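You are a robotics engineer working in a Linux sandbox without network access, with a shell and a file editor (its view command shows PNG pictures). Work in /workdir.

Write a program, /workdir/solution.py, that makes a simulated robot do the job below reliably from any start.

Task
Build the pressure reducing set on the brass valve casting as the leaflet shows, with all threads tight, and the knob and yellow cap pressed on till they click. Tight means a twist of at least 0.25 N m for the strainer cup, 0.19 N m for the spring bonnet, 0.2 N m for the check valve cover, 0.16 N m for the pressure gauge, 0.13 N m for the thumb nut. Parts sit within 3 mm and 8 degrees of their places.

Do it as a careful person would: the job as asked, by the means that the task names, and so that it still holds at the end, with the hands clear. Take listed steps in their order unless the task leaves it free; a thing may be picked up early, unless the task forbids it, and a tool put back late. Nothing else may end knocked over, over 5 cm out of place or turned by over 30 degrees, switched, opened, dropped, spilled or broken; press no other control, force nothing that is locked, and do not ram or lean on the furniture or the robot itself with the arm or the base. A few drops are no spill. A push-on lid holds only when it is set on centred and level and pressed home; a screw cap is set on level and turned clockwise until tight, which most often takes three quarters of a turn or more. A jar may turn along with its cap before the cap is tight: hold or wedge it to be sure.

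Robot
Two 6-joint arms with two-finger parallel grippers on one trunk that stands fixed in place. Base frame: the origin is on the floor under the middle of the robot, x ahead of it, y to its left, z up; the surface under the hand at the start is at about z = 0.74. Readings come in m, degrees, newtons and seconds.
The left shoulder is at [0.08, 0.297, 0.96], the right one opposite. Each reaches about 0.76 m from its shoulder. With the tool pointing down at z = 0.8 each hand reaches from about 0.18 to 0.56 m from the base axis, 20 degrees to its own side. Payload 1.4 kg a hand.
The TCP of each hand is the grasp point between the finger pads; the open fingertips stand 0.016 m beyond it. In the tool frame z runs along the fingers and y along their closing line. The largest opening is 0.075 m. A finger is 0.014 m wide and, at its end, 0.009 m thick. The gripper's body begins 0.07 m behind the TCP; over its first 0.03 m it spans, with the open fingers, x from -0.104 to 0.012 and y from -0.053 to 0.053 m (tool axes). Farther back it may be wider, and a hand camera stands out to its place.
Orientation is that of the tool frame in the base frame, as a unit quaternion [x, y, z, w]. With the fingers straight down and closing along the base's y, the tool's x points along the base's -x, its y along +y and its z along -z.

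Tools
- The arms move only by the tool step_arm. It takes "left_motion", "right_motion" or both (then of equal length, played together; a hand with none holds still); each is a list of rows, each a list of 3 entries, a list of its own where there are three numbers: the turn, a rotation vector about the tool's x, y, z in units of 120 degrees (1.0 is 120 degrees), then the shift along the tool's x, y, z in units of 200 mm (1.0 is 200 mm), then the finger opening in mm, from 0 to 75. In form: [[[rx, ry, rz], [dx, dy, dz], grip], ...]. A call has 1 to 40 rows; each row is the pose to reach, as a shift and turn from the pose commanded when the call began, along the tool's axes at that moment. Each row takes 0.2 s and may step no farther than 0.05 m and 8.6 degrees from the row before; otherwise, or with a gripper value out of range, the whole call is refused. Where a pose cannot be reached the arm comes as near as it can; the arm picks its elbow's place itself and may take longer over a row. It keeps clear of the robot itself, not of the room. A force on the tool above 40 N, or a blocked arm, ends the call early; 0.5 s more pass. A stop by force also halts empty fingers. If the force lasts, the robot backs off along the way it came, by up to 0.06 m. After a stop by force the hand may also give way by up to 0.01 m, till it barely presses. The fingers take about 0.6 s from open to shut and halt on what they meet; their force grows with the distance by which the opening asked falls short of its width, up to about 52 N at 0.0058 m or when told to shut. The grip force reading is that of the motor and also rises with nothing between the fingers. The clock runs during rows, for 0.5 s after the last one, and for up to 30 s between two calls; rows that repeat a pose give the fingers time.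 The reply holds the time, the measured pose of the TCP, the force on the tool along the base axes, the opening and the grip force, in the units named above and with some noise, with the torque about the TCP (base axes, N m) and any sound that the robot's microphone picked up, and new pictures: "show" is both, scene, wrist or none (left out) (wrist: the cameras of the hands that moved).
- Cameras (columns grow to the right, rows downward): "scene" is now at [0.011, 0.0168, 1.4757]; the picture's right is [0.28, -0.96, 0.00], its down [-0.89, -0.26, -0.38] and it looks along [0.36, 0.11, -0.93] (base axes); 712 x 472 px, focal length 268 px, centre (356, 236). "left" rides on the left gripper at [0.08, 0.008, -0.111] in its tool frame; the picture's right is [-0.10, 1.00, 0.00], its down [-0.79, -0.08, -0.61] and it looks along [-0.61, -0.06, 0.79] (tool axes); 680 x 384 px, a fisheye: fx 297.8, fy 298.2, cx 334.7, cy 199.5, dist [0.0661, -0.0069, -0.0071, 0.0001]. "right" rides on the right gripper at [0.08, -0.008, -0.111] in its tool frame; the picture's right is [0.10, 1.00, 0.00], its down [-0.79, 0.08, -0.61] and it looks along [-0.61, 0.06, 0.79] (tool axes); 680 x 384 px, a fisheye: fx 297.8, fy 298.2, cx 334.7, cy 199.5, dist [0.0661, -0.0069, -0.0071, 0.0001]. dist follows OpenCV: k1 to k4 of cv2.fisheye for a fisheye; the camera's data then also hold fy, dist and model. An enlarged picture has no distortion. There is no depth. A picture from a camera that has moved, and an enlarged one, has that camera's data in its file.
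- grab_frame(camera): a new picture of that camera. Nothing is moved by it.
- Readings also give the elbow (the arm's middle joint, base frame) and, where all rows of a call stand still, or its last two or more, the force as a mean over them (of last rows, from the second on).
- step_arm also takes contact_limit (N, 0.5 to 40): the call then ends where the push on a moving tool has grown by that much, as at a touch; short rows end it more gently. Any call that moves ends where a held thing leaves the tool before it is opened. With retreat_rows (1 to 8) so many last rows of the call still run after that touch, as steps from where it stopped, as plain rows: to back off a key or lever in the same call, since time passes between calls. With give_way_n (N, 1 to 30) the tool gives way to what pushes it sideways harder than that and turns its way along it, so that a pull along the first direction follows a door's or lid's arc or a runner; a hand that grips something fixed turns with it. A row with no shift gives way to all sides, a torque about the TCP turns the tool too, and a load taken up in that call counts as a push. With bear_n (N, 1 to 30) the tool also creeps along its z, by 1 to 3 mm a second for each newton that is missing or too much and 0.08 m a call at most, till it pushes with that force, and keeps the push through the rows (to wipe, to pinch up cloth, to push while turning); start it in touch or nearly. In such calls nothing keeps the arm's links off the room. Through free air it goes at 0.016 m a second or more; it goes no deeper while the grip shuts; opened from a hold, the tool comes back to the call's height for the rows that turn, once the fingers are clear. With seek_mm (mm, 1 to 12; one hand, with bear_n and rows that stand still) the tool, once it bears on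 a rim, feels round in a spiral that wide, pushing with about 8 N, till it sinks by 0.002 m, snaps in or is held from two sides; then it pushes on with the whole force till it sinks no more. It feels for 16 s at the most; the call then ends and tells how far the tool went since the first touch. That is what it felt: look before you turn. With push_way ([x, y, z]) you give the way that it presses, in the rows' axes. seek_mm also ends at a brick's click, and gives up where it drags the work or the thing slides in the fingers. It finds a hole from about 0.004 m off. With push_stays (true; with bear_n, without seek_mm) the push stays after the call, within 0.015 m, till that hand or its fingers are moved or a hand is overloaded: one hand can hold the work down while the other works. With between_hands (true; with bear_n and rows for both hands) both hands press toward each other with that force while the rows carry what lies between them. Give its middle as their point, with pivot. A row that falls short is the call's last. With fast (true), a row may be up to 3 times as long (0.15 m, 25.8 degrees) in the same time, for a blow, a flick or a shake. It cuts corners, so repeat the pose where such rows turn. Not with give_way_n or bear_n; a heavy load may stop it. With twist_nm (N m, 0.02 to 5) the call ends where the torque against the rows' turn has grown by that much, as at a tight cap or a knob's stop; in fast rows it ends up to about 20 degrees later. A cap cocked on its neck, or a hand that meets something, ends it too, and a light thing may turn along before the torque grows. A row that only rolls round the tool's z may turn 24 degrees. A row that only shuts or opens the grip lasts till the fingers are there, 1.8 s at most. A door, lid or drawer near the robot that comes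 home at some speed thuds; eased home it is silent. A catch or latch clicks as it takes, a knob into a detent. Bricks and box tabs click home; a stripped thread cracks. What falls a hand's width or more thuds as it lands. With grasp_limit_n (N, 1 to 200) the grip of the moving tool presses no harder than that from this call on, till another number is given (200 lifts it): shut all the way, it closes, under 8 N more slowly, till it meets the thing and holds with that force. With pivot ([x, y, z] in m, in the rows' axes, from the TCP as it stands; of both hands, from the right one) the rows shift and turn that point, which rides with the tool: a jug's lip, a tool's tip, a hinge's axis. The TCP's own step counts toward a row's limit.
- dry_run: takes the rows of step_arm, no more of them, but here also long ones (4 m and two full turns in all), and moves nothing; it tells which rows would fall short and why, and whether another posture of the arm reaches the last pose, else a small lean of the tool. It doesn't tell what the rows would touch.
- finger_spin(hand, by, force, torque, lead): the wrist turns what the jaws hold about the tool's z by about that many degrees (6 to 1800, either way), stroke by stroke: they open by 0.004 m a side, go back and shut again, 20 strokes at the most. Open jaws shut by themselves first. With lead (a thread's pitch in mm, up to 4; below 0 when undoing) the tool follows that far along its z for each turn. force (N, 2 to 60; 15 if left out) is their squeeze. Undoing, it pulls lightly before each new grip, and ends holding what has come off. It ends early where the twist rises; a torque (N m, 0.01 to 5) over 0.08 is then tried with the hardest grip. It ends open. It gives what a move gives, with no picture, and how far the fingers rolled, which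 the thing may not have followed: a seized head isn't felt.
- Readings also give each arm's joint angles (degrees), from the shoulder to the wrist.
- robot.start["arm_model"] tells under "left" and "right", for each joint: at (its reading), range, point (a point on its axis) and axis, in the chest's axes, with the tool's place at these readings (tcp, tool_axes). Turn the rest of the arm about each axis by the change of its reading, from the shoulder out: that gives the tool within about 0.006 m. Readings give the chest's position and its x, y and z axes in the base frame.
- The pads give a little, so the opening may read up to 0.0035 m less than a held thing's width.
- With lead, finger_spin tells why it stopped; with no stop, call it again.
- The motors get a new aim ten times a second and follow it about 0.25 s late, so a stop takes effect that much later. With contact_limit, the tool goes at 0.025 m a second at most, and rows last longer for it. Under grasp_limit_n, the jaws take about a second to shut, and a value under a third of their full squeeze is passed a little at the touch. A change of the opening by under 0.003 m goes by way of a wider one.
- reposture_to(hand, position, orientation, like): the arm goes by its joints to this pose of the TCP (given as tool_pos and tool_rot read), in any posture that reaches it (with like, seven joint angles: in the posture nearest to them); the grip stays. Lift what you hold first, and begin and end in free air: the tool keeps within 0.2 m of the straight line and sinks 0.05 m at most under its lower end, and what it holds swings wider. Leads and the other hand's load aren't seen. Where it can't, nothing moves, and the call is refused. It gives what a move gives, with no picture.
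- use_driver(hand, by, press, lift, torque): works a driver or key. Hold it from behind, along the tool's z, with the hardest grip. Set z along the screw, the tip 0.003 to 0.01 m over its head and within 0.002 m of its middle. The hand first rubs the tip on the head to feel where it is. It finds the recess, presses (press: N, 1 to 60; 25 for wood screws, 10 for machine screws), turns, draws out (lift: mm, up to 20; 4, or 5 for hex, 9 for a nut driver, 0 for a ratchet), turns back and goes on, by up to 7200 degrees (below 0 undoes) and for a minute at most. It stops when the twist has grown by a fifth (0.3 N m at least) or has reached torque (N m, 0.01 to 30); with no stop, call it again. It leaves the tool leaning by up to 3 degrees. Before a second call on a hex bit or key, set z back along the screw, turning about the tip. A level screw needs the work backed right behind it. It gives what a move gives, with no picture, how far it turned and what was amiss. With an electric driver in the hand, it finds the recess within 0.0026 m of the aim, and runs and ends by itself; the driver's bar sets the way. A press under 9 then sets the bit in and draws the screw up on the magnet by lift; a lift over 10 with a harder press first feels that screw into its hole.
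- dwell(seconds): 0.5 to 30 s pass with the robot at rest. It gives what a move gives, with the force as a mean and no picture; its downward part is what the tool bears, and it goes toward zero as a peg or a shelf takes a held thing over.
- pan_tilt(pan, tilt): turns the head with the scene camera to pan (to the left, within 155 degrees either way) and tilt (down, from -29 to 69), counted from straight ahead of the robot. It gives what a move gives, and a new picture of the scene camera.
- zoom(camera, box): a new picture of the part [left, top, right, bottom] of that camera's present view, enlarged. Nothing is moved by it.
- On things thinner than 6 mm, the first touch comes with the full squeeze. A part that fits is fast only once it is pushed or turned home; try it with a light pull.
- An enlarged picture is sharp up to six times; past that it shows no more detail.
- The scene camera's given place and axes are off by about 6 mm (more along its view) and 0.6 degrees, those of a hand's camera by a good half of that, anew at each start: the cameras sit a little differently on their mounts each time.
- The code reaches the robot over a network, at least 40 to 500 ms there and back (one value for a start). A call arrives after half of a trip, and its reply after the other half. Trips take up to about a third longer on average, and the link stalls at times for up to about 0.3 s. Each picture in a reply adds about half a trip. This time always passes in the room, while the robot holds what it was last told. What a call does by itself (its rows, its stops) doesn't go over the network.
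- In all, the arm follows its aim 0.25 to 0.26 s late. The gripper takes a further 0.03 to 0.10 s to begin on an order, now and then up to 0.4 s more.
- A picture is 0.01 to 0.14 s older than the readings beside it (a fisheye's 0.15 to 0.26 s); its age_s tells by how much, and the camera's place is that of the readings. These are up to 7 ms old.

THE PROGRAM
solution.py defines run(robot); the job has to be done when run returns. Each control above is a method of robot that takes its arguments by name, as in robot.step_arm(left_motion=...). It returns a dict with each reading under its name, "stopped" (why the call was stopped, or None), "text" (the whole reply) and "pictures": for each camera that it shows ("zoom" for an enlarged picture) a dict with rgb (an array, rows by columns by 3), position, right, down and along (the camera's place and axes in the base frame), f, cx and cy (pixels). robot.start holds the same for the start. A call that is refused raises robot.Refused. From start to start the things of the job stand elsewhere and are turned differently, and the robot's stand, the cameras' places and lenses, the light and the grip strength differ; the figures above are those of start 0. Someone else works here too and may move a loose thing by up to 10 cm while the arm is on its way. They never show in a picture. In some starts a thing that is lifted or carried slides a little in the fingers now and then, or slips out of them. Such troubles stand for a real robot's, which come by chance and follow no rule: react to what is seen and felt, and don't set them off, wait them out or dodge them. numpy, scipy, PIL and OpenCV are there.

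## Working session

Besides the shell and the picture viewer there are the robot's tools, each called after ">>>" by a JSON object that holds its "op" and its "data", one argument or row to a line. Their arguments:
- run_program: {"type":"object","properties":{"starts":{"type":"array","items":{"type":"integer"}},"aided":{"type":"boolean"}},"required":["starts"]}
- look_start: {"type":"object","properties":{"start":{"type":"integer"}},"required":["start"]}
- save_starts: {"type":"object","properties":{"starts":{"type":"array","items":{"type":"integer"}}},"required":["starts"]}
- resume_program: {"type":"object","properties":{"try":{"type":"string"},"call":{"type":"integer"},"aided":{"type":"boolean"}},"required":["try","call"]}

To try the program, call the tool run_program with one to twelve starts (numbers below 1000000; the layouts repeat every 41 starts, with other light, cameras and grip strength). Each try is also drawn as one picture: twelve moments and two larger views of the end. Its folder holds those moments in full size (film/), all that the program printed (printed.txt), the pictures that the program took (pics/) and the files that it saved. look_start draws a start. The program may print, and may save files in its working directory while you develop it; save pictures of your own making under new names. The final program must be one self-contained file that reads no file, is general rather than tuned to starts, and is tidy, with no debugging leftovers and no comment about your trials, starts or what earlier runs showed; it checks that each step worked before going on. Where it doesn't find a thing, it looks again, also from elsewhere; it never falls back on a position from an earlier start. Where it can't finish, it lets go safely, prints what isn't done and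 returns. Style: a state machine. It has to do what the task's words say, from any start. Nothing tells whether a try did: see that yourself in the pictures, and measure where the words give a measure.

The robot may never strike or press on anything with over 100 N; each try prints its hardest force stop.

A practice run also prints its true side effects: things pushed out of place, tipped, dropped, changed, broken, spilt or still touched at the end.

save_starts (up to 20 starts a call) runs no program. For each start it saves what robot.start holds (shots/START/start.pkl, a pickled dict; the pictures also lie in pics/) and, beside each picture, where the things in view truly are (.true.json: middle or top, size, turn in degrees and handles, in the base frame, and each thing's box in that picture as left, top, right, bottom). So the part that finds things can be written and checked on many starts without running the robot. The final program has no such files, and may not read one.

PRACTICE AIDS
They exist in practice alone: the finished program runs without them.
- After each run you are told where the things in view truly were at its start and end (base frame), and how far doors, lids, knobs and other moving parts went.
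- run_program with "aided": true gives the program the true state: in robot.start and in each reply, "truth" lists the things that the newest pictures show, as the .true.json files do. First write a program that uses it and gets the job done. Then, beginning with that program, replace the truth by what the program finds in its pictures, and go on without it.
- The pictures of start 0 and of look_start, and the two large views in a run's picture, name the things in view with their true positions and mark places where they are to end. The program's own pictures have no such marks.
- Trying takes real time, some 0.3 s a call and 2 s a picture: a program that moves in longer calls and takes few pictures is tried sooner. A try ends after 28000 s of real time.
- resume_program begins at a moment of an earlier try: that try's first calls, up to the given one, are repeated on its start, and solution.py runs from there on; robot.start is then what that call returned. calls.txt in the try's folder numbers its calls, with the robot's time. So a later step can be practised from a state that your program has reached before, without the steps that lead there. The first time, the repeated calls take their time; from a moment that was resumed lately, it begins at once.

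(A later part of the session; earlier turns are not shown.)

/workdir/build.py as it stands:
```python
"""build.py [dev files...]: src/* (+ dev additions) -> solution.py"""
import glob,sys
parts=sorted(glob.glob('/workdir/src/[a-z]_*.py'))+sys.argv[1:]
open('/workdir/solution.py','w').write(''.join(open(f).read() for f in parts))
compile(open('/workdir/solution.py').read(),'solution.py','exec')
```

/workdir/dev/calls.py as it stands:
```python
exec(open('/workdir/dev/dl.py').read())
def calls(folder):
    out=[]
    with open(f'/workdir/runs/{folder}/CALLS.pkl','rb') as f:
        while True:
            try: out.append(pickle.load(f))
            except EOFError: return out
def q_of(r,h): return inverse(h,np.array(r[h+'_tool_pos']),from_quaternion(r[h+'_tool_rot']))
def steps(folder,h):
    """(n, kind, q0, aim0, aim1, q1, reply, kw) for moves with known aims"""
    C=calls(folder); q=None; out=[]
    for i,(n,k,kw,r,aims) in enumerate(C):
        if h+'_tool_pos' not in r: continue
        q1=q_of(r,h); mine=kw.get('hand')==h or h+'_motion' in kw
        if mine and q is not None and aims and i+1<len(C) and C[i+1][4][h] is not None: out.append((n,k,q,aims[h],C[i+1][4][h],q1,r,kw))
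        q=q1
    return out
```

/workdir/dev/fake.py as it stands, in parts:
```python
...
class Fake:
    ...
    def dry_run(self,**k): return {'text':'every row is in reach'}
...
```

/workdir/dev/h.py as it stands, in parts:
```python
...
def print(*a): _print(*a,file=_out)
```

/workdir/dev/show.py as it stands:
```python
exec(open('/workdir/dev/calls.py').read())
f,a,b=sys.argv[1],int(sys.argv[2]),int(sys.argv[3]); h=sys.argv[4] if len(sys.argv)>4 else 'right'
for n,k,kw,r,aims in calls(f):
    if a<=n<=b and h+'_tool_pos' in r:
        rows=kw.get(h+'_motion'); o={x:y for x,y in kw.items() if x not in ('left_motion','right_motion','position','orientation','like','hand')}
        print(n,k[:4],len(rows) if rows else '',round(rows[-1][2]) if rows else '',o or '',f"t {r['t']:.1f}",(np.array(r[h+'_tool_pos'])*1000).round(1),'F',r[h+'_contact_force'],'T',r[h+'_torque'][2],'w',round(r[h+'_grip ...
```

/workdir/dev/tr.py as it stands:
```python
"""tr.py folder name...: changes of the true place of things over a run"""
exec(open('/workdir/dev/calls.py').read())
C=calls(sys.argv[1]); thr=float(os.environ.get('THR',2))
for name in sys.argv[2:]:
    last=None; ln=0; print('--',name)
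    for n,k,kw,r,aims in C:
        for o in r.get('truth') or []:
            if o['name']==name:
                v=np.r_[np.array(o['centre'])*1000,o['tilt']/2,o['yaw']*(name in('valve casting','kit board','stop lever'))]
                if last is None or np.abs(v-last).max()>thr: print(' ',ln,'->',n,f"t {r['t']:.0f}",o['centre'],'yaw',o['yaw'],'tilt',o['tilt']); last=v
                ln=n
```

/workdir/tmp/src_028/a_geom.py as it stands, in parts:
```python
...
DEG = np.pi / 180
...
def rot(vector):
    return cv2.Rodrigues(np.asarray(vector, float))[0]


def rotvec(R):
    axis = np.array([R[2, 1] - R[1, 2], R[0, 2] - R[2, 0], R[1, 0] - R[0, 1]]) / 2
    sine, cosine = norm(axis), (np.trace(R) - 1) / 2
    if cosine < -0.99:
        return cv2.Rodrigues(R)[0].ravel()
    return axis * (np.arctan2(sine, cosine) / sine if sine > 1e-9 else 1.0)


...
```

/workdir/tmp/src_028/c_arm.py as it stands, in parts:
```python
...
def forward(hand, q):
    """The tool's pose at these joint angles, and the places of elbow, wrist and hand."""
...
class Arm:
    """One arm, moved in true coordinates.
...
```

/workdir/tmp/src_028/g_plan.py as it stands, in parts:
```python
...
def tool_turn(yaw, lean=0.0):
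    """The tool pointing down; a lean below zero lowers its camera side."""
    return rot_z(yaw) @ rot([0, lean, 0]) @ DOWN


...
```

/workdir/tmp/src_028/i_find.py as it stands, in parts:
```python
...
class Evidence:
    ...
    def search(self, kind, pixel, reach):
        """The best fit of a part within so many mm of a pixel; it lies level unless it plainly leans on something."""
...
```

```bash
cd /workdir; cat > dev/x_deck.py <<'E'

def run(robot):
    arm=Arm(robot,'left'); arm.grip=36
    def first_short(poses):
        p0,R0,_=forward('left',arm.q)
        rows=[[(rotvec(R0.T@R)/(120*DEG)).tolist(),(R0.T@(p-p0)/0.2).tolist(),36.] for p,R in poses]
        t=robot.dry_run(left_motion=rows)['text']
        m=re.search(r"fall short: row (\d+)",t)
        return (int(m[1])-1 if m else None),('b' if 'body' in t else 'j')
    zs=np.r_[0.76:0.925:0.015]
    print('z   ',' '.join(f'{z*1000:4.0f}' for z in zs))
    for y in (0.12,0.30,0.42):
        for yaw,lean,side in ((0,0,0),(0,-20,0),(0,20,0),(0,35,0),(90,0,0),(90,0,17),(-90,0,17),(45,20,0),(-45,20,0)):
            R=rot([0,side*DEG,0])@tool_turn(yaw*DEG,lean*DEG); out=[]
            for z in zs:
                xs=np.linspace(0.27,0.12,38)
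                poses=[(np.array([0.3,y,0.93]),R),(np.array([0.29,y,z]),R)]+[(np.array([x,y,z]),R) for x in xs]
                k,why=first_short(poses)
                out.append('   -' if k is None else '   x' if k<2 else f'{xs[k-2]*1000:3.0f}{why}')
            print(f'y{y} {yaw:3d} {lean:3d} {side:2d} z={R[:,2].round(2)}',' '.join(out))
E
python3 build.py dev/h.py dev/x_deck.py; grep -n "^DOWN" src/*.py
```

```text
src/a_geom.py:16:DOWN = np.diag([-1.0, 1.0, -1.0])
```

>>> {"op": "run_program", "data": {
  "starts": [3]
}}

```text
start 3: the program ran to its end; ended at 55 s after 324 calls; force stops 0; side effects: none; picture: runs/029_start3/film.png
truly, at the start (base frame, m): valve casting middle [0.264, -0.196, 0.773], turned -83.0 degrees; strainer mesh middle [0.452, 0.37, 0.794], turned -90.0 degrees; cup seal middle [0.314, 0.37, 0.766], turned -90.0 degrees; reducer cartridge middle [0.205, 0.257, 0.757], turned 48.0 degrees; diaphragm middle [0.314, 0.3, 0.771], turned -90.0 degrees; slip ring middle [0.523, 0.28, 0.745], turned 60.0 degrees; coil spring middle [0.458, -0.102, 0.76], turned -147.0 degrees; spring plate middle [0.437, 0.122, 0.763], turned -112.0 degrees; check valve middle [0.181, 0.297, 0.75], turned 90.0 degrees; fibre washer middle [0.314, 0.16, 0.766], turned -90.0 degrees; stop lever middle [0.25, 0.274, 0.766], turned -90.0 degrees; strainer cup middle [0.522, 0.34, 0.771], turned 95.0 degrees; spring bonnet middle [0.45, 0.203, 0.791], turned 97.0 degrees; setting knob middle [0.301, 0.066, 0.763], turned 133.0 degrees; check valve cover middle [0.349, 0.237, 0.767], turned 169.0 degrees; test point cap middle [0.211, 0.112, 0.748], turned -20.0 degrees
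truly, at the end (base frame, m): valve casting middle [0.264, -0.196, 0.773], turned -83.0 degrees; strainer mesh middle [0.452, 0.37, 0.794], turned -90.0 degrees; cup seal middle [0.314, 0.37, 0.766], turned -90.0 degrees; reducer cartridge middle [0.205, 0.257, 0.757], turned 48.0 degrees; diaphragm middle [0.314, 0.3, 0.771], turned -90.0 degrees; slip ring middle [0.523, 0.28, 0.745], turned 60.0 degrees; coil spring middle [0.458, -0.102, 0.76], turned -147.0 degrees; spring plate middle [0.437, 0.122, 0.763], turned -112.0 degrees; check valve middle [0.181, 0.297, 0.75], turned 90.0 degrees; fibre washer middle [0.314, 0.16, 0.766], turned -90.0 degrees; stop lever middle [0.25, 0.274, 0.766], turned -90.0 degrees; strainer cup middle [0.522, 0.34, 0.771], turned 95.0 degrees; spring bonnet middle [0.45, 0.203, 0.791], turned 97.0 degrees; setting knob middle [0.301, 0.066, 0.763], turned 133.0 degrees; check valve cover middle [0.349, 0.237, 0.767], turned 169.0 degrees; test point cap middle [0.211, 0.112, 0.748], turned -20.0 degrees
```

```bash
cd /workdir; cat runs/029_start3/printed.txt | tr -s ' ' | cut -c1-200
```

```text
(no output)
```

```bash
cd /workdir; ls runs/029_start3; tail -5 solution.py; cat build.py; sed -n 30,60p dev/h.py | cut -c1-200
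```

```text
OUT.txt
calls.txt
film
film.png
pics
printed.txt
solution.py
                xs=np.linspace(0.27,0.12,38)
                poses=[(np.array([0.3,y,0.93]),R),(np.array([0.29,y,z]),R)]+[(np.array([x,y,z]),R) for x in xs]
                k,why=first_short(poses)
                out.append('   -' if k is None else '   x' if k<2 else f'{xs[k-2]*1000:3.0f}{why}')
            print(f'y{y} {yaw:3d} {lean:3d} {side:2d} z={R[:,2].round(2)}',' '.join(out))
"""build.py [dev files...]: src/* (+ dev additions) -> solution.py"""
import glob,sys
parts=sorted(glob.glob('/workdir/src/[a-z]_*.py'))+sys.argv[1:]
open('/workdir/solution.py','w').write(''.join(open(f).read() for f in parts))
compile(open('/workdir/solution.py').read(),'solution.py','exec')
        return globals()[n] if n in globals() and isinstance(globals()[n],type) else super().find_class(m,n)
def stash(robot,obj,tag=''):
    with open(f'st_{robot.n}.pkl','wb') as f: _P(f).dump(obj)
    print(f'[stash {robot.n} t={robot.t:.0f} {tag}]')
def unstash(robot,folder,n):
    with open(f'/workdir/runs/{folder}/st_{n}.pkl','rb') as f:
        u=_U(f); u.robot=robot; robot.n=n; return u.load()
def keep(name,v):
    cv2.imwrite(name+'.png',v.rgb[:,:,::-1])
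    json.dump(dict(position=v.p.tolist(),right=v.R[:,0].tolist(),down=v.R[:,1].tolist(),along=v.R[:,2].tolist(),f=v.f[0],fy=v.f[1],cx=v.centre[0],cy=v.centre[1],**({} if v.dist is None else dict(dist=
START=int(os.getcwd().split('start')[-1]) if 'start' in os.getcwd() else int(os.environ.get('START',1))
_out=open('OUT.txt','w',buffering=1); _print=print
def print(*a): _print(*a,file=_out)
```

```bash
cd /workdir; cat runs/029_start3/OUT.txt | tr -s ' ' | cut -c1-200
```

```text
z 760 775 790 805 820 835 850 865 880 895 910 925
y0.12 0 0 0 z=[ 0. 0. -1.] 173b 169b 169b 169b 169b 169b 169b 169b - - - -
y0.12 0 -20 0 z=[ 0.34 0. -0.94] x x 270b 189b 181b 177b 169b 165b - - - -
y0.12 0 20 0 z=[-0.34 0. -0.94] 156b 161b 165b 173b 173b 173b 173b 173b - - - -
y0.12 0 35 0 z=[-0.57 0. -0.82] x x x x x x x x x x x x
y0.12 90 0 0 z=[ 0. 0. -1.] x x x x x x x x x x x x
y0.12 90 0 17 z=[-0.29 0. -0.96] 246j 246j 246j 246j 246j 246j 246j 246j 246j 246j 246j 246j
y0.12 -90 0 17 z=[-0.29 0. -0.96] x x x x x x x x x x x x
y0.12 45 20 0 z=[-0.24 -0.24 -0.94] 201b 201b 201b 201b 201b 201b 201b 201b - - - -
y0.12 -45 20 0 z=[-0.24 0.24 -0.94] x x x x x x x x x x x x
y0.3 0 0 0 z=[ 0. 0. -1.] 201b 201b 201b 217b 221b 225b 221b 221b 217b 209b 197b 181b
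y0.3 0 -20 0 z=[ 0.34 0. -0.94] x x 270b 238b 234b 246b 254b 262b 262b 258b 250b 242b
y0.3 0 20 0 z=[-0.34 0. -0.94] 156b 165b 173b 177b 181b 181b 181b 177b 169b 161b 152b 148b
y0.3 0 35 0 z=[-0.57 0. -0.82] x x x x x x x x x x x x
y0.3 90 0 0 z=[ 0. 0. -1.] 221b 221b 221b 221b 221b 213b 209b 205b 185b 189b 189b 185b
y0.3 90 0 17 z=[-0.29 0. -0.96] 209b 209b 209b 209b 209b 209b 209b 165b 169b 173b 173b 173b
y0.3 -90 0 17 z=[-0.29 0. -0.96] 209b 209b 209b 209b 209b 209b 209b 165b 169b 169b 173b 173b
y0.3 45 20 0 z=[-0.24 -0.24 -0.94] 197b 201b 201b 201b 201b 201b 201b 201b 148b 140b 140b 148b
y0.3 -45 20 0 z=[-0.24 0.24 -0.94] 197b 201b 201b 201b 201b 201b 201b 201b 140b 140b 144b 152b
y0.42 0 0 0 z=[ 0. 0. -1.] 173b 169b 169b 169b 169b 169b 169b 169b - - - -
y0.42 0 -20 0 z=[ 0.34 0. -0.94] x x 270b 185b 181b 177b 169b 165b 120b 124b 120b -
y0.42 0 20 0 z=[-0.34 0. -0.94] 156b 161b 165b 169b 173b 173b 173b 173b - - - -
y0.42 0 35 0 z=[-0.57 0. -0.82] x x x x x x x x x x x x
y0.42 90 0 0 z=[ 0. 0. -1.] 221b 221b 221b 221b 221b 213b 205b 205b 120b - - -
y0.42 90 0 17 z=[-0.29 0. -0.96] 209b 209b 209b 209b 209b 209b 209b 128b 128b - - -
y0.42 -90 0 17 z=[-0.29 0. -0.96] 209b 209b 209b 209b 209b 209b 209b 161b 165b 165b 161b 156b
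y0.42 45 20 0 z=[-0.24 -0.24 -0.94] 144b 144b 136b 140b 140b 140b 140b 140b - - - -
y0.42 -45 20 0 z=[-0.24 0.24 -0.94] 197b 201b 201b 201b 201b 201b 201b 201b 128b - 120b 120b
```

```bash
cd /workdir; for p in "cup seal" "diaphragm" "fibre washer"; do echo "=== $p"; for s in 3 5 9 10 11 14 17 18 20 21 22 23; do echo -n "$s: "; awk -v p="== $p t" 'index($0,p)==1{f=1;next} /^== /{f=0} f' runs/028_start$s/OUT.txt | grep -E "held|enter|SEEN|!!" | sed -E 's/start [0-9]+//; s/ t [0-9]+//; s/enter //; s/\{.*//' | tr -s ' ' | tr '\n' '|' | cut -c1-${C:-330}; echo; done; done
```

```text
=== cup seal
3:  held [0.7] d [ 0.34 -0. -0. ] axis [ 0.9 -0.44]| True L[ 0.3 0.4 57.8] S[ 0.3 0.4 42.5] n 143| SEEN dz -0.1 tilt 1 sh 0.89 TRUE [-1.04 0.31] dz 0 tilt 0 n 153|

5:  held [0.55, 0.44, 0.29, 0.68] d [-2.08 0.17 -0. ] axis [ 1.53 -0.32]| True L[ 1.4 0.5 59.1] S[ 0.9 0.9 41.9] n 150| SEEN dz -0.2 tilt 1 sh 0.86 TRUE [0.08 1.7 ] dz 0 tilt 0 n 160|

9:  held [0.56, 0.3, 0.27, 0.57] d [-1.67 0.22 -0. ] axis [ 2.25 -0.22]| True L[-0. -0.3 58.1] S[-0.1 -0.1 42.8] n 111| SEEN dz 0.8 tilt 0 sh 0.90 TRUE [-0.01 -2.01] dz 0 tilt 0 n 121|

10:  held [0.49, 0.32, 0.26, 0.53, 0.2, 0.22, 0.45, 0.18] d [-1.35 0.6 -0.01] axis [5.15 0.04]| True L[ 0.3 0.4 59. ] S[-1.1 -0.2 52.5] E[-0.4 -1.8 43.1] n 118| SEEN dz 0.6 tilt 1 sh 0.71 TRUE [0.01 1.01] dz -3 tilt 19 BAD n 128|

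11:  held [0.76] d [ 0.63 0.5 -0. ] axis [ 0.36 -0.09]| True L[ 0.7 0.1 57.5] S[-0.2 0.2 41.9] n 119| SEEN dz 0.5 tilt 0 sh 0.88 TRUE [1.15 1.25] dz 0 tilt 0 n 129|

14:  held [0.66] d [-1.64 -0.06 -0. ] axis [ 1.09 -0.52]| True L[ 0. 0.6 57.9] S[-0. -0.1 41.7] n 102| SEEN dz -0.1 tilt 0 sh 0.91 TRUE [-1.01 -1.03] dz 0 tilt 0 n 112|

17:  held [0.74] d [ 0.16 -0.51 0. ] axis [0.1 0.1]| True L[-0.6 -0.1 56.9] S[-0.1 -0.3 42.2] n 107| SEEN dz -0.0 tilt 0 sh 0.92 TRUE [ 0.08 -1.7 ] dz 0 tilt 0 n 117|

18:  held [0.66] d [-0.68 0.25 -0. ] axis [ 1.11 -0.48]| True L[-0.4 0.1 57.6] S[ 0.6 0.3 42.2] n 113| SEEN dz 0.8 tilt 0 sh 0.92 TRUE [1.01 2.03] dz 0 tilt 0 n 123|

20:  held [0.72] d [-0.88 0.42 -0. ] axis [ 0.78 -0.47]| True L[-0.1 -0.1 57.1] S[ 0.2 0.2 41.2] n 158| SEEN dz 0.5 tilt 1 sh 0.89 TRUE [-1.13 -1.31] dz 0 tilt 0 n 168|

21:  held [0.76] d [-0.4 0.12 0. ] axis [-0.15 -0.21]| True L[ 0.3 0.2 58.3] S[ 0.1 0.4 42.5] n 110| SEEN dz -0.2 tilt 0 sh 0.91 TRUE [-0.98 1.08] dz 0 tilt 0 n 120|

22:  held [0.69] d [ 0.28 0.35 -0. ] axis [ 0.79 -0.21]| True L[-0.4 -0.2 57.3] S[-1.4 -1. 54.5] E[-0.8 0.7 44.3] n 102| SEEN dz 5.1 tilt 5 sh 0.83 TRUE [-1.57 0.79] dz 0 tilt 10 BAD n 112|!! check the cup seal is not seen to be in its place n 112 | SEEN dz -0.0 tilt 1 sh 0.65 TRUE [-1.57 0.79] dz 0 tilt 10 BAD n 141|

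23:  held [0.73] d [2.26 0.4 0. ] axis [ 0.2 -0.04]| True L[-0.3 0.6 56.5] S[-0.2 0.1 42. ] n 136| SEEN dz -0.0 tilt 0 sh 0.87 TRUE [ 0.4 -1. ] dz 0 tilt 0 n 146|

=== diaphragm
3:  held [0.77] d [-1.13 -0.15 -0. ] axis [0.42 0.39]| True L[ 0.6 0.4 72.9] S[ 0.2 -0.4 56.8] n 461| SEEN dz 0.9 tilt 0 sh 0.91 TRUE [-0.26 1.99] dz 0 tilt 0 n 472|

5:  held [0.85] d [0.92 0.34 0. ] axis [ 0.03 -0.1 ]| True L[-0.2 -0.2 72. ] S[-0.2 0. 58.5] n 455| SEEN dz 0.5 tilt 0 sh 0.92 TRUE [0.52 1.95] dz 0 tilt 0 n 465|

9:  held [0.84] d [ 1.01 -0.05 -0. ] axis [0.44 0.06]| True L[ 0.2 -0.1 72.7] S[-0.1 0. 62.8] n 381| SEEN None sh 0.57 TRUE [-0.05 -1. ] dz 4 tilt 9 BAD n 391|!! check the diaphragm is not seen to be in its place n 391 | SEEN None sh 0.51 TRUE [-0.05 -1. ] dz 4 tilt 9 BAD n 419|!! fetch the diaphragm is not where it was seen n 442 

10:  held [0.8] d [ 0.56 0. -0. ] axis [0.07 0.17]| True L[-0.5 -0.1 72.1] S[-0. -0. 58.6] n 454| SEEN dz 1.0 tilt 0 sh 0.91 TRUE [0.1 2. ] dz 0 tilt 0 n 464|

11:  held [0.45, 0.3, 0.21, 0.82] d [-2.6 0.19 -0. ] axis [ 0.88 -0.09]| True L[-0.6 0.5 71.6] S[-0.3 1. 68.7] E[ 0.2 -1.7 62.8] n 400| SEEN dz 0.5 tilt 0 sh 0.89 TRUE [0.67 1.92] dz 0 tilt 0 n 410|

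14:  held [0.81] d [ 0.76 0.12 -0. ] axis [0.43 0.24]| True L[-0.1 0.5 71.6] S[-0.3 -0.2 59.9] n 451| SEEN dz 0.6 tilt 0 sh 0.86 TRUE [-0.1 -2. ] dz 0 tilt 0 n 462|

17:  held [0.77] d [-0.78 -0.3 -0. ] axis [0.31 0.38]| True L[-0. -0.9 73.6] S[ 0.1 0.4 59.2] n 420| SEEN dz 1.0 tilt 0 sh 0.93 TRUE [ 0.42 -0.97] dz 0 tilt 0 n 430|

18:  held [0.83] d [ 0.69 0.35 -0. ] axis [0.5 0.28]| True L[-0.7 0.1 72.8] S[ 0.3 -0.6 58.6] n 443| SEEN dz 1.0 tilt 0 sh 0.88 TRUE [0.89 1.33] dz 0 tilt 0 n 453|

20:  held [0.82] d [ 0.34 0.04 -0. ] axis [-0.07 0.3 ]| True L[-0.3 0.1 72. ] S[-0.4 -0.1 57.4] n 468| SEEN dz 0.6 tilt 0 sh 0.86 TRUE [-1.08 -1.16] dz 0 tilt 0 n 479|

21:  held [0.83] d [ 0.83 -0.24 0.6 ] axis [-0.26 0.14]| True L[ 0.6 0. 72.8] S[-0.1 0.3 58.4] n 407| SEEN dz 1.2 tilt 1 sh 0.88 TRUE [0.21 0.99] dz 0 tilt 0 n 417|

22: !! fetch the diaphragm is not where it was seen n 407 |!! find the casting was not found n 427 |!! find the casting was not found n 444 |!! find the casting was not found n 461 |!! find the casting was not found n 478 |!! find the casting was not found n 495 |!! find the casting was not found n 512 |!! find the casting was not f

23: !! fetch the right arm fell short n 443 |!! clear_away no way was found to take the check valve cover as it lay n 482 | held [0.69] d [ 0.16 0.27 -0.05] axis [12.93 -0.03]| held [0.45] d [1.27 0.24 0.14] axis [16.57 -0.24]| held [0.8] d [-0.1 0.46 -0.32] axis [ 0.06 -0.07]| True L[-0.3 -0.3 70.6] S[ 0.2 0.1 61.5] n 582| SEEN Non

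=== fibre washer
3:  held [0.82] d [ 1.54 0.18 -0. ] axis [ 0.06 -0. ]| True L[-0.9 0. 62.2] S[ 0.1 -0. 51.8] n 832| SEEN dz 0.4 tilt 0 sh 0.94 TRUE [-0.97 1.78] dz 0 tilt 0 n 842|

5:  held [0.82] d [-0.15 0.28 0. ] axis [ 0.12 -0.02]| True L[ 0.1 -0.1 62.9] S[ 0.2 -0.7 51.3] n 887| SEEN dz 0.3 tilt 0 sh 0.93 TRUE [0.88 1.95] dz 0 tilt 0 n 897|

9:  held [0.77] d [-1.16 -0.15 -0. ] axis [0.14 0.04]| False L[ 0.1 -0.7 63.8] S[-1.7 -0.5 59.4] E[-1.9 0.2 58.2] n 994| held [0.61, 0.4, 0.33, 0.73] d [-1.43 0.09 -0. ] axis [2.63 0.02]| False L[ 0.8 0.4 65.5] S[-0.2 -0.5 59.5] E[ 0.3 -1.8 58.7] n 1015| held [0.81] d [-1.31 0.04 -0.01] axis [4.97 0.06]| False L[-0.1 -0.3 63.7] S[ 

10:  held [0.79] d [ 1.21 0.04 -0. ] axis [0.13 0.06]| True L[-0.8 0. 62.6] S[-0.1 0.3 51.7] n 801| SEEN dz -0.0 tilt 0 sh 0.91 TRUE [-0.01 0.97] dz 0 tilt 0 n 811|

11:  held [0.81] d [ 0.25 -0.13 -0. ] axis [-0.01 0.08]| True L[ 0.2 -0.1 63. ] S[-0.9 -0.1 52.2] n 727| SEEN dz 0.2 tilt 0 sh 0.92 TRUE [-0.18 0.54] dz 0 tilt 0 n 737|

14:  held [0.79] d [ 0.23 0.09 -0. ] axis [-0.34 -0.03]| True L[ 0.6 -0.1 64.4] S[-0.7 -0. 49.7] n 762| SEEN dz 1.0 tilt 0 sh 0.93 TRUE [ 1.01 -1.97] dz 0 tilt 0 n 772|

17: !! fetch the fibre washer slipped out of the fingers n 822 | held [0.78] d [-0.62 0. 0. ] axis [0.01 0.06]| True L[ 0.3 0.1 64.1] S[-0.4 0. 48.9] n 871| SEEN dz 0.2 tilt 0 sh 0.91 TRUE [-0.07 -2.45] dz 0 tilt 0 n 881|

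18:  held [0.82] d [ 1.1 0.24 -0. ] axis [ 0.02 -0.02]| True L[-0.9 0.1 62.2] S[-0.5 -0.1 51.9] n 870| SEEN dz 0.7 tilt 0 sh 0.93 TRUE [0.87 2.3 ] dz 0 tilt 0 n 880|

20: !! fetch the fingers did not get down to the fibre washer n 875 | held [0.69] d [ 1.58 0.41 -0. ] axis [ 0.51 -0.06]| True L[ 0.6 0.5 65.2] S[ 0. 0.9 49.4] n 925| SEEN dz 0.3 tilt 0 sh 0.92 TRUE [ 0.4 -2. ] dz 0 tilt 0 n 935|

21: !! fetch the fingers did not close on the fibre washer as they should n 829 |!! fetch the fibre washer is not where it was seen n 859 |!! fetch the fibre washer is not where it was seen n 932 |!! fetch the fibre washer is not where it was seen n 1005 |

22: 
23: 
```

```bash
cd /workdir; sed -n '/def look_at_casting/,/^    def look_round/p' src/j_scene.py; cat src/h_rig.py | sed -n 1,87p; sed -n '/^def refine/,/^class /p' src/i_find.py
```

```text
    def look_at_casting(self, arm, wide, point, others):
        """Finds the casting exactly, with the hand above a point of it; gives the picture."""
        view = self.rig.hand_zoom(arm.hand, point, 0.07)
        others = others + fingers_at(*arm.pose, arm.width)

        def fit(casting):
            built = [KINDS[name].seated.carried(casting.p, casting.R) for name in self.fitted]
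            return refine(casting, [view], [0.003, 0.003, 0.0002], [0, 0, 0.02], (3, 2, 1, 0.6, 0.4), others + built)

        casting, share = fit(self.casting)
        if share < 0.45:
            found = self.evidence(arm, wide, view, point, 0.2, others).follow(self.assembled(), 18).solid
            casting, share, was = *max(fit(Solid(CASTING, found.p, found.R)), (casting, share), key=lambda pair: pair[1]), 0
            while was + 0.03 < share < 0.55:
                starts = [casting.turned(point + casting.R[:, 0] * along, rot_z(turn * DEG))
                          for along in (-0.06, 0.06) for turn in (-2.5, 2.5)]
                casting, share, was = *max(*map(fit, starts), (casting, share), key=lambda pair: pair[1]), share
        if share < 0.22:
            raise Trouble("the casting is not where it was seen")
        self.casting = casting
        return view

    # ---- room on the bench

    def free_spots(self, terrain):
        """For each hand, the best places to put a part down: (cost, point)."""
        level, free = (cv2.distanceTransform(mask.astype(np.uint8), cv2.DIST_L2, 3)[::8, ::8].ravel() * MM
                       for mask in (self.flat, ~grow(terrain.things > 0, 3) & (self.floor < BOARD_Z + MM)))
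        points = np.c_[self.rig.mat.grid[::8, ::8, :2].reshape(-1, 2), self.floor[::8, ::8].ravel()]
        cost = (np.interp(level, [0.012, 0.025, 0.04], [30, 3, 0]) + np.interp(free, [0.025, 0.045, 0.08], [30, 3, 0])
                + np.interp(points[:, 0], [0.2, 0.3, 0.4], [6, 2, 0]))
        cost += sum(4.0 * (norm(points - point) < 0.035) for point in self.used)
        reach = {hand: norm((points - base_of(hand))[:, :2]) for hand in SIDE}
        cost += np.interp(reach["right"], [0.44, 0.48, 0.52], [0, 2, 12])
        spots = {}
        for hand in SIDE:
            total = cost + np.interp(reach[hand], [0.2, 0.26, 0.43, 0.48, 0.53], [30, 0, 0, 2, 30])
            spots[hand] = []
            while len(spots[hand]) < 8 and total.min() < 25:
                best = points[total.argmin()]
                spots[hand].append((total.min(), best))
                total = np.where(norm(points - best) < 0.035, np.inf, total)
        return spots

    def settled(self, kind, part, lie):
        """Where a part that is let go comes to rest, in this one of its lies."""
        tilt = kind.lies[lie][0]
        R = rot_between(part.axis, np.cos(tilt) * UP + np.sin(tilt) * heading(azimuth(part.axis))) @ part.R
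        rested = Solid(kind.shape, part.middle - R @ part.local(part.middle), R)
        rested.p[2] += self.floor[cells_of(rested.middle)] - rested.skin(1.5 * MM)[0][:, 2].min()
        return rested

    def in_the_way(self, shift, margin=0.012):
        """The loose parts on the mat that the casting would come near if it slid this far."""
        skins = {name: part.skin(4 * MM)[0] for name, part in self.loose.items()
                 if norm(part.middle - self.casting.middle) < 0.3}
        return [name for name, skin in skins.items() if skin[:, 2].min() < BOARD_Z - 4 * MM
                and self.casting.distance(skin - np.outer([0.5, 1.1], shift)[:, None]).min() < margin]

    def casting_shift(self):
        """How the casting is to slide so that the right hand works well at all its ports; None if it need not."""
        ports = self.casting.at(np.outer(list(PORTS.values()), [MM, 0, 0]))
        skin, bench = self.casting.skin(6 * MM)[0] + UP * MM, Terrain(self.floor, [])
        feet, lever = skin[skin[:, 2] < TABLE_Z + 2 * MM], KINDS["stop lever"]
        turns = [(self.casting.R @ rot_z(np.pi) @ hold.R.T, hold.p) for _, hold in fitting_holds(lever, [0])]

        def awkward(shift):
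            reach = norm((ports + shift - base_of("right"))[:, :2])
            stem = self.casting.at([lever.port, 0, lever.mouth]) + shift
            return (np.max(np.interp(reach, [0.2, 0.25, 0.46, 0.49, 0.6], [6, 0, 0, 2, 35])
                           + np.interp((ports + shift)[:, 0], [0.22, 0.31], [7, 0]))
                    + min(20, *[strain(self.rig.arms["right"], stem - R @ p, R) for R, p in turns]))

        best, least = None, awkward(np.zeros(3)) - 2
        for way, length in itertools.product(range(0, 360, 15), np.arange(0.025, 0.1, 0.01)):
            shift = heading(way * DEG) * length
            cost = awkward(shift) + length / 0.04
            if cost < least and bench.overlap(skin + shift, 6 * MM) < 0 and self.board.in_work_area(feet + shift).all():
                cost += 1.5 * len(self.in_the_way(shift))
                best, least = (shift, cost) if cost < least else (best, least)
        return best


class Site:
    """A part's place on the casting, and the room that the right hand has there."""

    def __init__(self, scene, kind):
        self.scene, self.kind, self.arm = scene, kind, scene.rig.arms["right"]
        stack = [name for name in scene.fitted if KINDS[name].port == kind.port and name != kind.name]
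        self.top = max([kind.mouth] + [KINDS[name].seat + KINDS[name].height for name in stack])
        pieces = [piece for piece, local in zip(scene.casting.pieces(), CASTING.pieces)
                  if abs(local.middle[0] - kind.port) > 4 * MM or local.size > 0.1]
        self.around = Terrain(scene.floor, [*pieces, *scene.built([name for name in KINDS if KINDS[name].port != kind.port]),
                                            *[part for name, part in scene.loose.items() if name != kind.name]])

    def at(self, z):
        return self.scene.casting.at([self.kind.port, 0, z])

    def part(self, z):
        """The part in its place with its foot at this height; a lever points away from the other ports."""
        return Solid(self.kind.shape, self.at(z), self.scene.casting.R @ rot_z(np.pi))

    def turn_for(self, held, yaw):
        """The tool's turn that stands the held part upright, and a lever along the casting."""
        R = tool_turn(yaw)
        R = rot_between(R @ held.axis, UP) @ R
        if self.kind.round:
            return R
        return rot_z(azimuth(self.part(0).R[:, 0]) - azimuth(R @ held.R[:, 0])) @ R

    def best_hold(self):
        holds, width = fitting_holds(self.kind), fitting_width(self.kind)
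        return min(holds, key=lambda option: self.kind.round or option[0] + self.plan(option[1], width)[0])[1]

    def room(self, p, R, width):
        """The cost of the tool's poses, for want of reach or room."""
        room, cloud = strain(self.arm, p, R), gripper_cloud(round(width), round(width) + 8)
        for k in np.flatnonzero(np.isfinite(room)):
            reached = room[k] < 1 or self.arm.reaches(p[k], R[k], DEG)
            room[k] += self.around.crowding(placed(cloud, p[k], R[k])) if reached else np.inf
        if self.at(0)[0] < NEAR_BODY + 0.03 and np.isfinite(room).any():
            q = inverse("right", p, R) - self.arm.model.x[:6]
            order = np.flatnonzero(np.isfinite(room))
            order = order[np.argsort(q[order, 5])]
            room[order[np.repeat(grow(self.arm.blocked(q[order[::2]])[None], 3)[0], 2)[:len(order)]]] = np.inf
        return room

    def plan(self, held, width):
        """Gives the cost and yaw of the best stance, and how far the tool can turn from there, on and back."""
        kind, arm = self.kind, self.arm
        yaws = np.arange(-np.pi, np.pi, YAW_STEP) if kind.round else np.zeros(1)
        R = np.array([self.turn_for(held, yaw) for yaw in yaws])
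        p = self.at(kind.seat if kind.fix else kind.start) - R @ held.p
        room = self.room(p, R, width)
        cost = room + np.minimum(strain(arm, p + UP * (self.top - kind.start + 0.01), R), 8)
        cost += 3 * blocked_view(self.around, arm, p + UP * 0.03, R, self.at(kind.mouth + 4 * MM))
        free = room < max(4.5, room.min() + 2)
        back, on = (np.array([np.argmin(np.r_[free[(k + way * np.arange(1, 46)) % len(yaws)], False])
                              for k in range(len(yaws))]) for way in (1, -1))
        if kind.fix == "screw":
            cost += np.where(back + on < 5, np.inf, 40 / (back + on + 1) + 3 * np.exp(-on / 12))
        best = cost.argmin()
        return cost[best], yaws[best], -on[best] * YAW_STEP, back[best] * YAW_STEP


# ---------------------------------------------------------------- cameras and arms together

HOME = {"left": np.array([0.30, 0.36, 0.97]), "right": np.array([0.30, -0.38, 0.97])}
HEAD_POSES = ((0, 62), (-6, 58), (6, 66))


class Rig:
    """The robot with its cameras, calibrated against the bench."""

    def __init__(self, robot):
        self.robot = robot
        self.arms = {hand: Arm(robot, hand) for hand in SIDE}
        self.head_poses = itertools.cycle(HEAD_POSES)
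        self.head = self.rise = self.tilt = self.board = self.mat = None

    def swing(self, hand, p, R):
        """A quick move high above the bench."""
        arm = self.arms[hand]
        arm.play_path([arm.solve(p, R)], fast=True)

    def zoom(self, camera, wide, point, half):
        centre = np.clip(wide.project(point), half, wide.size - half)
        reply = self.robot.zoom(camera=camera, box=np.r_[centre - half, centre + half].tolist())
        return View(reply["pictures"]["zoom"])

    def head_views(self):
        """The head camera's picture and enlarged tiles of it, taken with both arms out of the way."""
        for hand, side in SIDE.items():
            self.swing(hand, np.array([0.1, 0.6 * side, 1.0]), tool_turn(60 * DEG * side))
        if not self.board:
            self.head = dict(zip(("pan", "tilt"), next(self.head_poses)))
        wide = View(self.robot.pan_tilt(**self.head)["pictures"]["scene"])
        tiles = [self.zoom("scene", wide, np.array([x, y, 0.76]), wide.size / 12)
                 for x in (0.25, 0.43, 0.62) for y in (0.40, 0.14, -0.12, -0.38)]
        for hand in SIDE:
            self.swing(hand, HOME[hand], tool_turn(0))
        if not self.board:
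            self.board, self.rise, self.tilt = fit_board(tiles)
        wide, *tiles = (view.posed(view.p + UP * self.rise, self.tilt @ view.R) for view in (wide, *tiles))
        self.mat = self.mat or MatMap(tiles)
        return wide, tiles

    def hand_view(self, hand, searches=(5, 3)):
        """A wide picture from a hand; tells too whether it refined what is known of that hand's pose."""
        arm = self.arms[hand]
        arm.rest()
        raw = View(self.robot.grab_frame(camera=hand)["pictures"][hand])
        guess = arm.place_camera(raw)
        located = self.mat.locate(guess, searches)
        if located:
            arm.learn(guess, *located)
        return arm.place_camera(raw), bool(located)

    def hand_zoom(self, hand, point, half):
        """An enlarged picture round a point."""
        arm = self.arms[hand]
        arm.rest()
        p, R = arm.pose
        wide = arm.camera.posed(p + R @ arm.mount_p, R @ arm.mount_R)
        return arm.place_camera(self.zoom(hand, wide, point, np.clip(half * wide.scale(point), 57, 190)))

    def find_fingers(self, hand):
        arm = self.arms[hand]
        p, R = arm.pose
        view = self.hand_zoom(hand, p + R[:, 2] * 5 * MM, 0.062)
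        mount = find_mount(view.posed(arm.mount_p, R.T @ view.R), arm.width)
        if mount is not None:
            arm.mount_p = mount
        return mount is not None

    def calibrate(self, hand):
        """Finds where the hand's camera sits, and where the hand truly is, from pictures of fingers and mat."""
        side, found, fingers = SIDE[hand], 0, False
        stops = ((0.38, 0.40, 0.96, 0, 0), (0.36, 0.36, 0.95, 70, 0), (0.38, 0.30, 0.95, -70, 0),
                 (0.44, 0.30, 0.96, 0, -25), (0.33, 0.08, 0.95, -40, 0), (0.33, 0.44, 0.96, 30, -10),
                 (0.40, 0.20, 0.95, 30, 0), (0.36, 0.42, 0.95, -35, 0))
        for count, (x, y, z, yaw, pitch) in enumerate(stops):
            if count >= 5 and found >= 3 and fingers:
                break
            self.swing(hand, np.array([x, y * side, z]), tool_turn(yaw * side * DEG, pitch * DEG))
            fingers = fingers or self.find_fingers(hand)
            found += self.hand_view(hand, (36, 8, 3) if found < 3 else (14, 5, 3))[1]
        self.swing(hand, HOME[hand], tool_turn(0))
        if not (found and fingers):
            raise Trouble(f"the {hand} hand's camera could not be calibrated")
```

```bash
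cd /workdir; awk -v p="== fibre washer t" 'index($0,p)==1{f=1;next} /^== /{f=0} f' runs/028_start9/OUT.txt | tr -s ' ' | cut -c1-200; python3 dev/show.py 028_start9 982 997 | cut -c1-170; for s in 10 22; do THR=2 python3 dev/tr.py 028_start$s 'cup seal' | sed -n '4,12p'; done
```

```text
 look r fibre washer mat 1 c0.82 [0.91] moved [-1.34 -0.11 0.02] tilt 0 0 n 973
 closed at [-0.36 -0.29 -0.46]
 pick r fibre washer c 1.5 lean 0 at [0.41 0.06] w 33/30.7 ok True t 1307
 yaw 105 span -65 30 d 372
 held [0.77] d [-1.16 -0.15 -0. ] axis [0.14 0.04]
 port mat 1 [0.52] moved [ 0.38 -0.82] 0.0
 enter False L[ 0.1 -0.7 63.8] S[-1.7 -0.5 59.4] E[-1.9 0.2 58.2] start 50 n 994
 held [0.61, 0.4, 0.33, 0.73] d [-1.43 0.09 -0. ] axis [2.63 0.02]
 port mat 1 [0.6] moved [ 0.23 -0.08] -0.0
 enter False L[ 0.8 0.4 65.5] S[-0.2 -0.5 59.5] E[ 0.3 -1.8 58.7] start 50 n 1015
 held [0.81] d [-1.31 0.04 -0.01] axis [4.97 0.06]
 port mat 1 [0.58] moved [0.04 0.41] 0.0
 enter False L[-0.1 -0.3 63.7] S[ 0.2 -0.7 59.1] E[ 0.2 -1.1 58.8] start 50 n 1032
 held [0.58, 0.51, 0.48, 0.83] d [-1.42 0.15 -0.02] axis [8.72 0.02]
 port mat 1 [0.58] moved [ 0.17 -0.38] 0.0
 enter False L[-0.9 -0.7 63.6] S[-1.2 -0.7 59.2] E[-2. -0.3 58.7] start 50 n 1049
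!! fit the fibre washer did not go in t 1445 n 1051 {'name': 'fibre washer', 'centre': [0.419, -0.189, 0.82], 'size': [0.032, 0.032, 0.004], 'yaw': -134.0, 'tilt': 5, 'foot_top_z': [0.816, 0.823]}
Setback in fit: the fibre washer did not go in
 put [ 0.31 -0.22 0.74] q 0
SURVEY t 1473 missing [] casting [ 413.3 -247.43] 88 sh 0.47 tilted {'check valve cover': 105} mem 360
 look r fibre washer mat 1 c1.13 s1.13 [0.94] moved [ 0.15 -0.2 0.11] tilt 0 0 n 1088
 closed at [0.13 0.25 0.58]
 pick r fibre washer c 1.1 lean 0 at [ 0.31 -0.22] w 33/31.2 ok True t 1496
 yaw 105 span -65 30 d 372
 held [0.77] d [-0.35 0.26 -0. ] axis [-0.22 -0.01]
 port mat 1 [0.58] moved [ 0.57 -0.55] -0.2
 enter True L[-0.4 0.1 62.7] S[-0.5 -0.1 49.4] start 50 n 1112
 port mat 1 [0.51] moved [0.35 0.65] 0.0
 SEEN dz 0.3 tilt 0 sh 0.93 TRUE [ 0.01 -0.97] dz 0 tilt 0 t 1521 n 1122
982 dwel   {'seconds': 0.5} t 1311.7 [ 417.  -190.5  835. ] F [0.8, -0.4, 1.3] T 0.02 w 30.7 54.1 roll -79.3  
984 dwel   {'seconds': 0.5} t 1313.8 [ 416.8 -190.6  834.8] F [0.5, -0.3, 1.3] T 0.03 w 30.7 54.2 roll -79.3  
986 dwel   {'seconds': 0.5} t 1315.3 [ 416.7 -190.6  834.7] F [-0.3, 0.3, 2.2] T 0.01 w 30.7 53.8 roll -79.3  
988 repo    t 1317.0 [ 415.9 -191.4  824.4] F [-0.4, 0.4, 1.8] T -0.03 w 30.7 53.8 roll -79.3  
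989 repo    t 1317.8 [ 416.8 -191.3  824.2] F [2.1, 0.7, 0.8] T -0.02 w 30.7 54.0 roll -79.4  
990 repo    t 1318.7 [ 416.6 -192.2  820.1] F [-0.1, -0.3, 1.3] T -0.04 w 30.7 53.8 roll -79.8  
991 repo    t 1319.5 [ 416.9 -191.8  818.7] F [2.8, 1.5, 1.5] T 0.0 w 30.7 53.7 roll -79.7  
992 step 4 0  t 1321.0 [ 414.9 -191.4  814.6] F [0.6, 0.0, 5.6] T 0.03 w 30.7 54.0 roll -79.7  
993 step 4 0  t 1322.5 [ 415.  -191.4  814.3] F [-3.2, -0.7, 7.7] T 0.05 w 30.7 53.7 roll -79.7  
994 step 3 0 {'bear_n': 8, 'seek_mm': 8, 'push_way': [-0.0023664153374636783, -0.0006260207121067473, 0.9999970040837716]} t 1339.4 [ 414.2 -190.7  813. ] F [3.3, 1.4, 8.
995 repo    t 1340.3 [ 415.2 -191.2  814. ] F [-2.6, 0.3, 1.6] T 0.01 w 30.7 53.3 roll -79.3  
996 step 3 0  t 1341.5 [ 416.4 -191.   832.3] F [3.3, 1.5, -2.3] T 0.02 w 30.7 54.2 roll -79.3  
997 step 2 0  t 1342.6 [ 417.8 -191.   843.1] F [-5.1, -1.1, 0.9] T -0.01 w 30.7 53.8 roll -79.7  
  67 -> 68 t 102 [0.366, 0.269, 0.803] yaw -90.0 tilt 8
  69 -> 70 t 106 [0.315, 0.02, 0.811] yaw -120.0 tilt 9
  70 -> 71 t 107 [0.312, 0.022, 0.786] yaw -120.0 tilt 9
  73 -> 74 t 110 [0.311, 0.022, 0.765] yaw -120.0 tilt 9
  74 -> 75 t 112 [0.311, 0.022, 0.76] yaw -120.0 tilt 9
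  75 -> 76 t 113 [0.31, 0.022, 0.756] yaw -120.0 tilt 0
  93 -> 94 t 135 [0.309, 0.024, 0.759] yaw -118.0 tilt 4
  94 -> 95 t 136 [0.31, 0.025, 0.787] yaw -118.0 tilt 3
  95 -> 96 t 139 [0.375, -0.228, 0.827] yaw -153.0 tilt 4
  66 -> 67 t 90 [0.392, -0.042, 0.77] yaw -83.0 tilt 0
  69 -> 70 t 93 [0.391, -0.041, 0.748] yaw -82.0 tilt 0
  70 -> 71 t 95 [0.39, -0.04, 0.742] yaw -82.0 tilt 1
  86 -> 87 t 112 [0.393, -0.04, 0.774] yaw -82.0 tilt 1
  88 -> 89 t 115 [0.322, -0.108, 0.824] yaw -6.0 tilt 1
  89 -> 90 t 116 [0.322, -0.107, 0.818] yaw -6.0 tilt 0
  96 -> 97 t 123 [0.319, -0.109, 0.806] yaw -6.0 tilt 1
  99 -> 100 t 125 [0.32, -0.108, 0.8] yaw -6.0 tilt 1
  100 -> 101 t 127 [0.32, -0.109, 0.797] yaw -6.0 tilt 1
```

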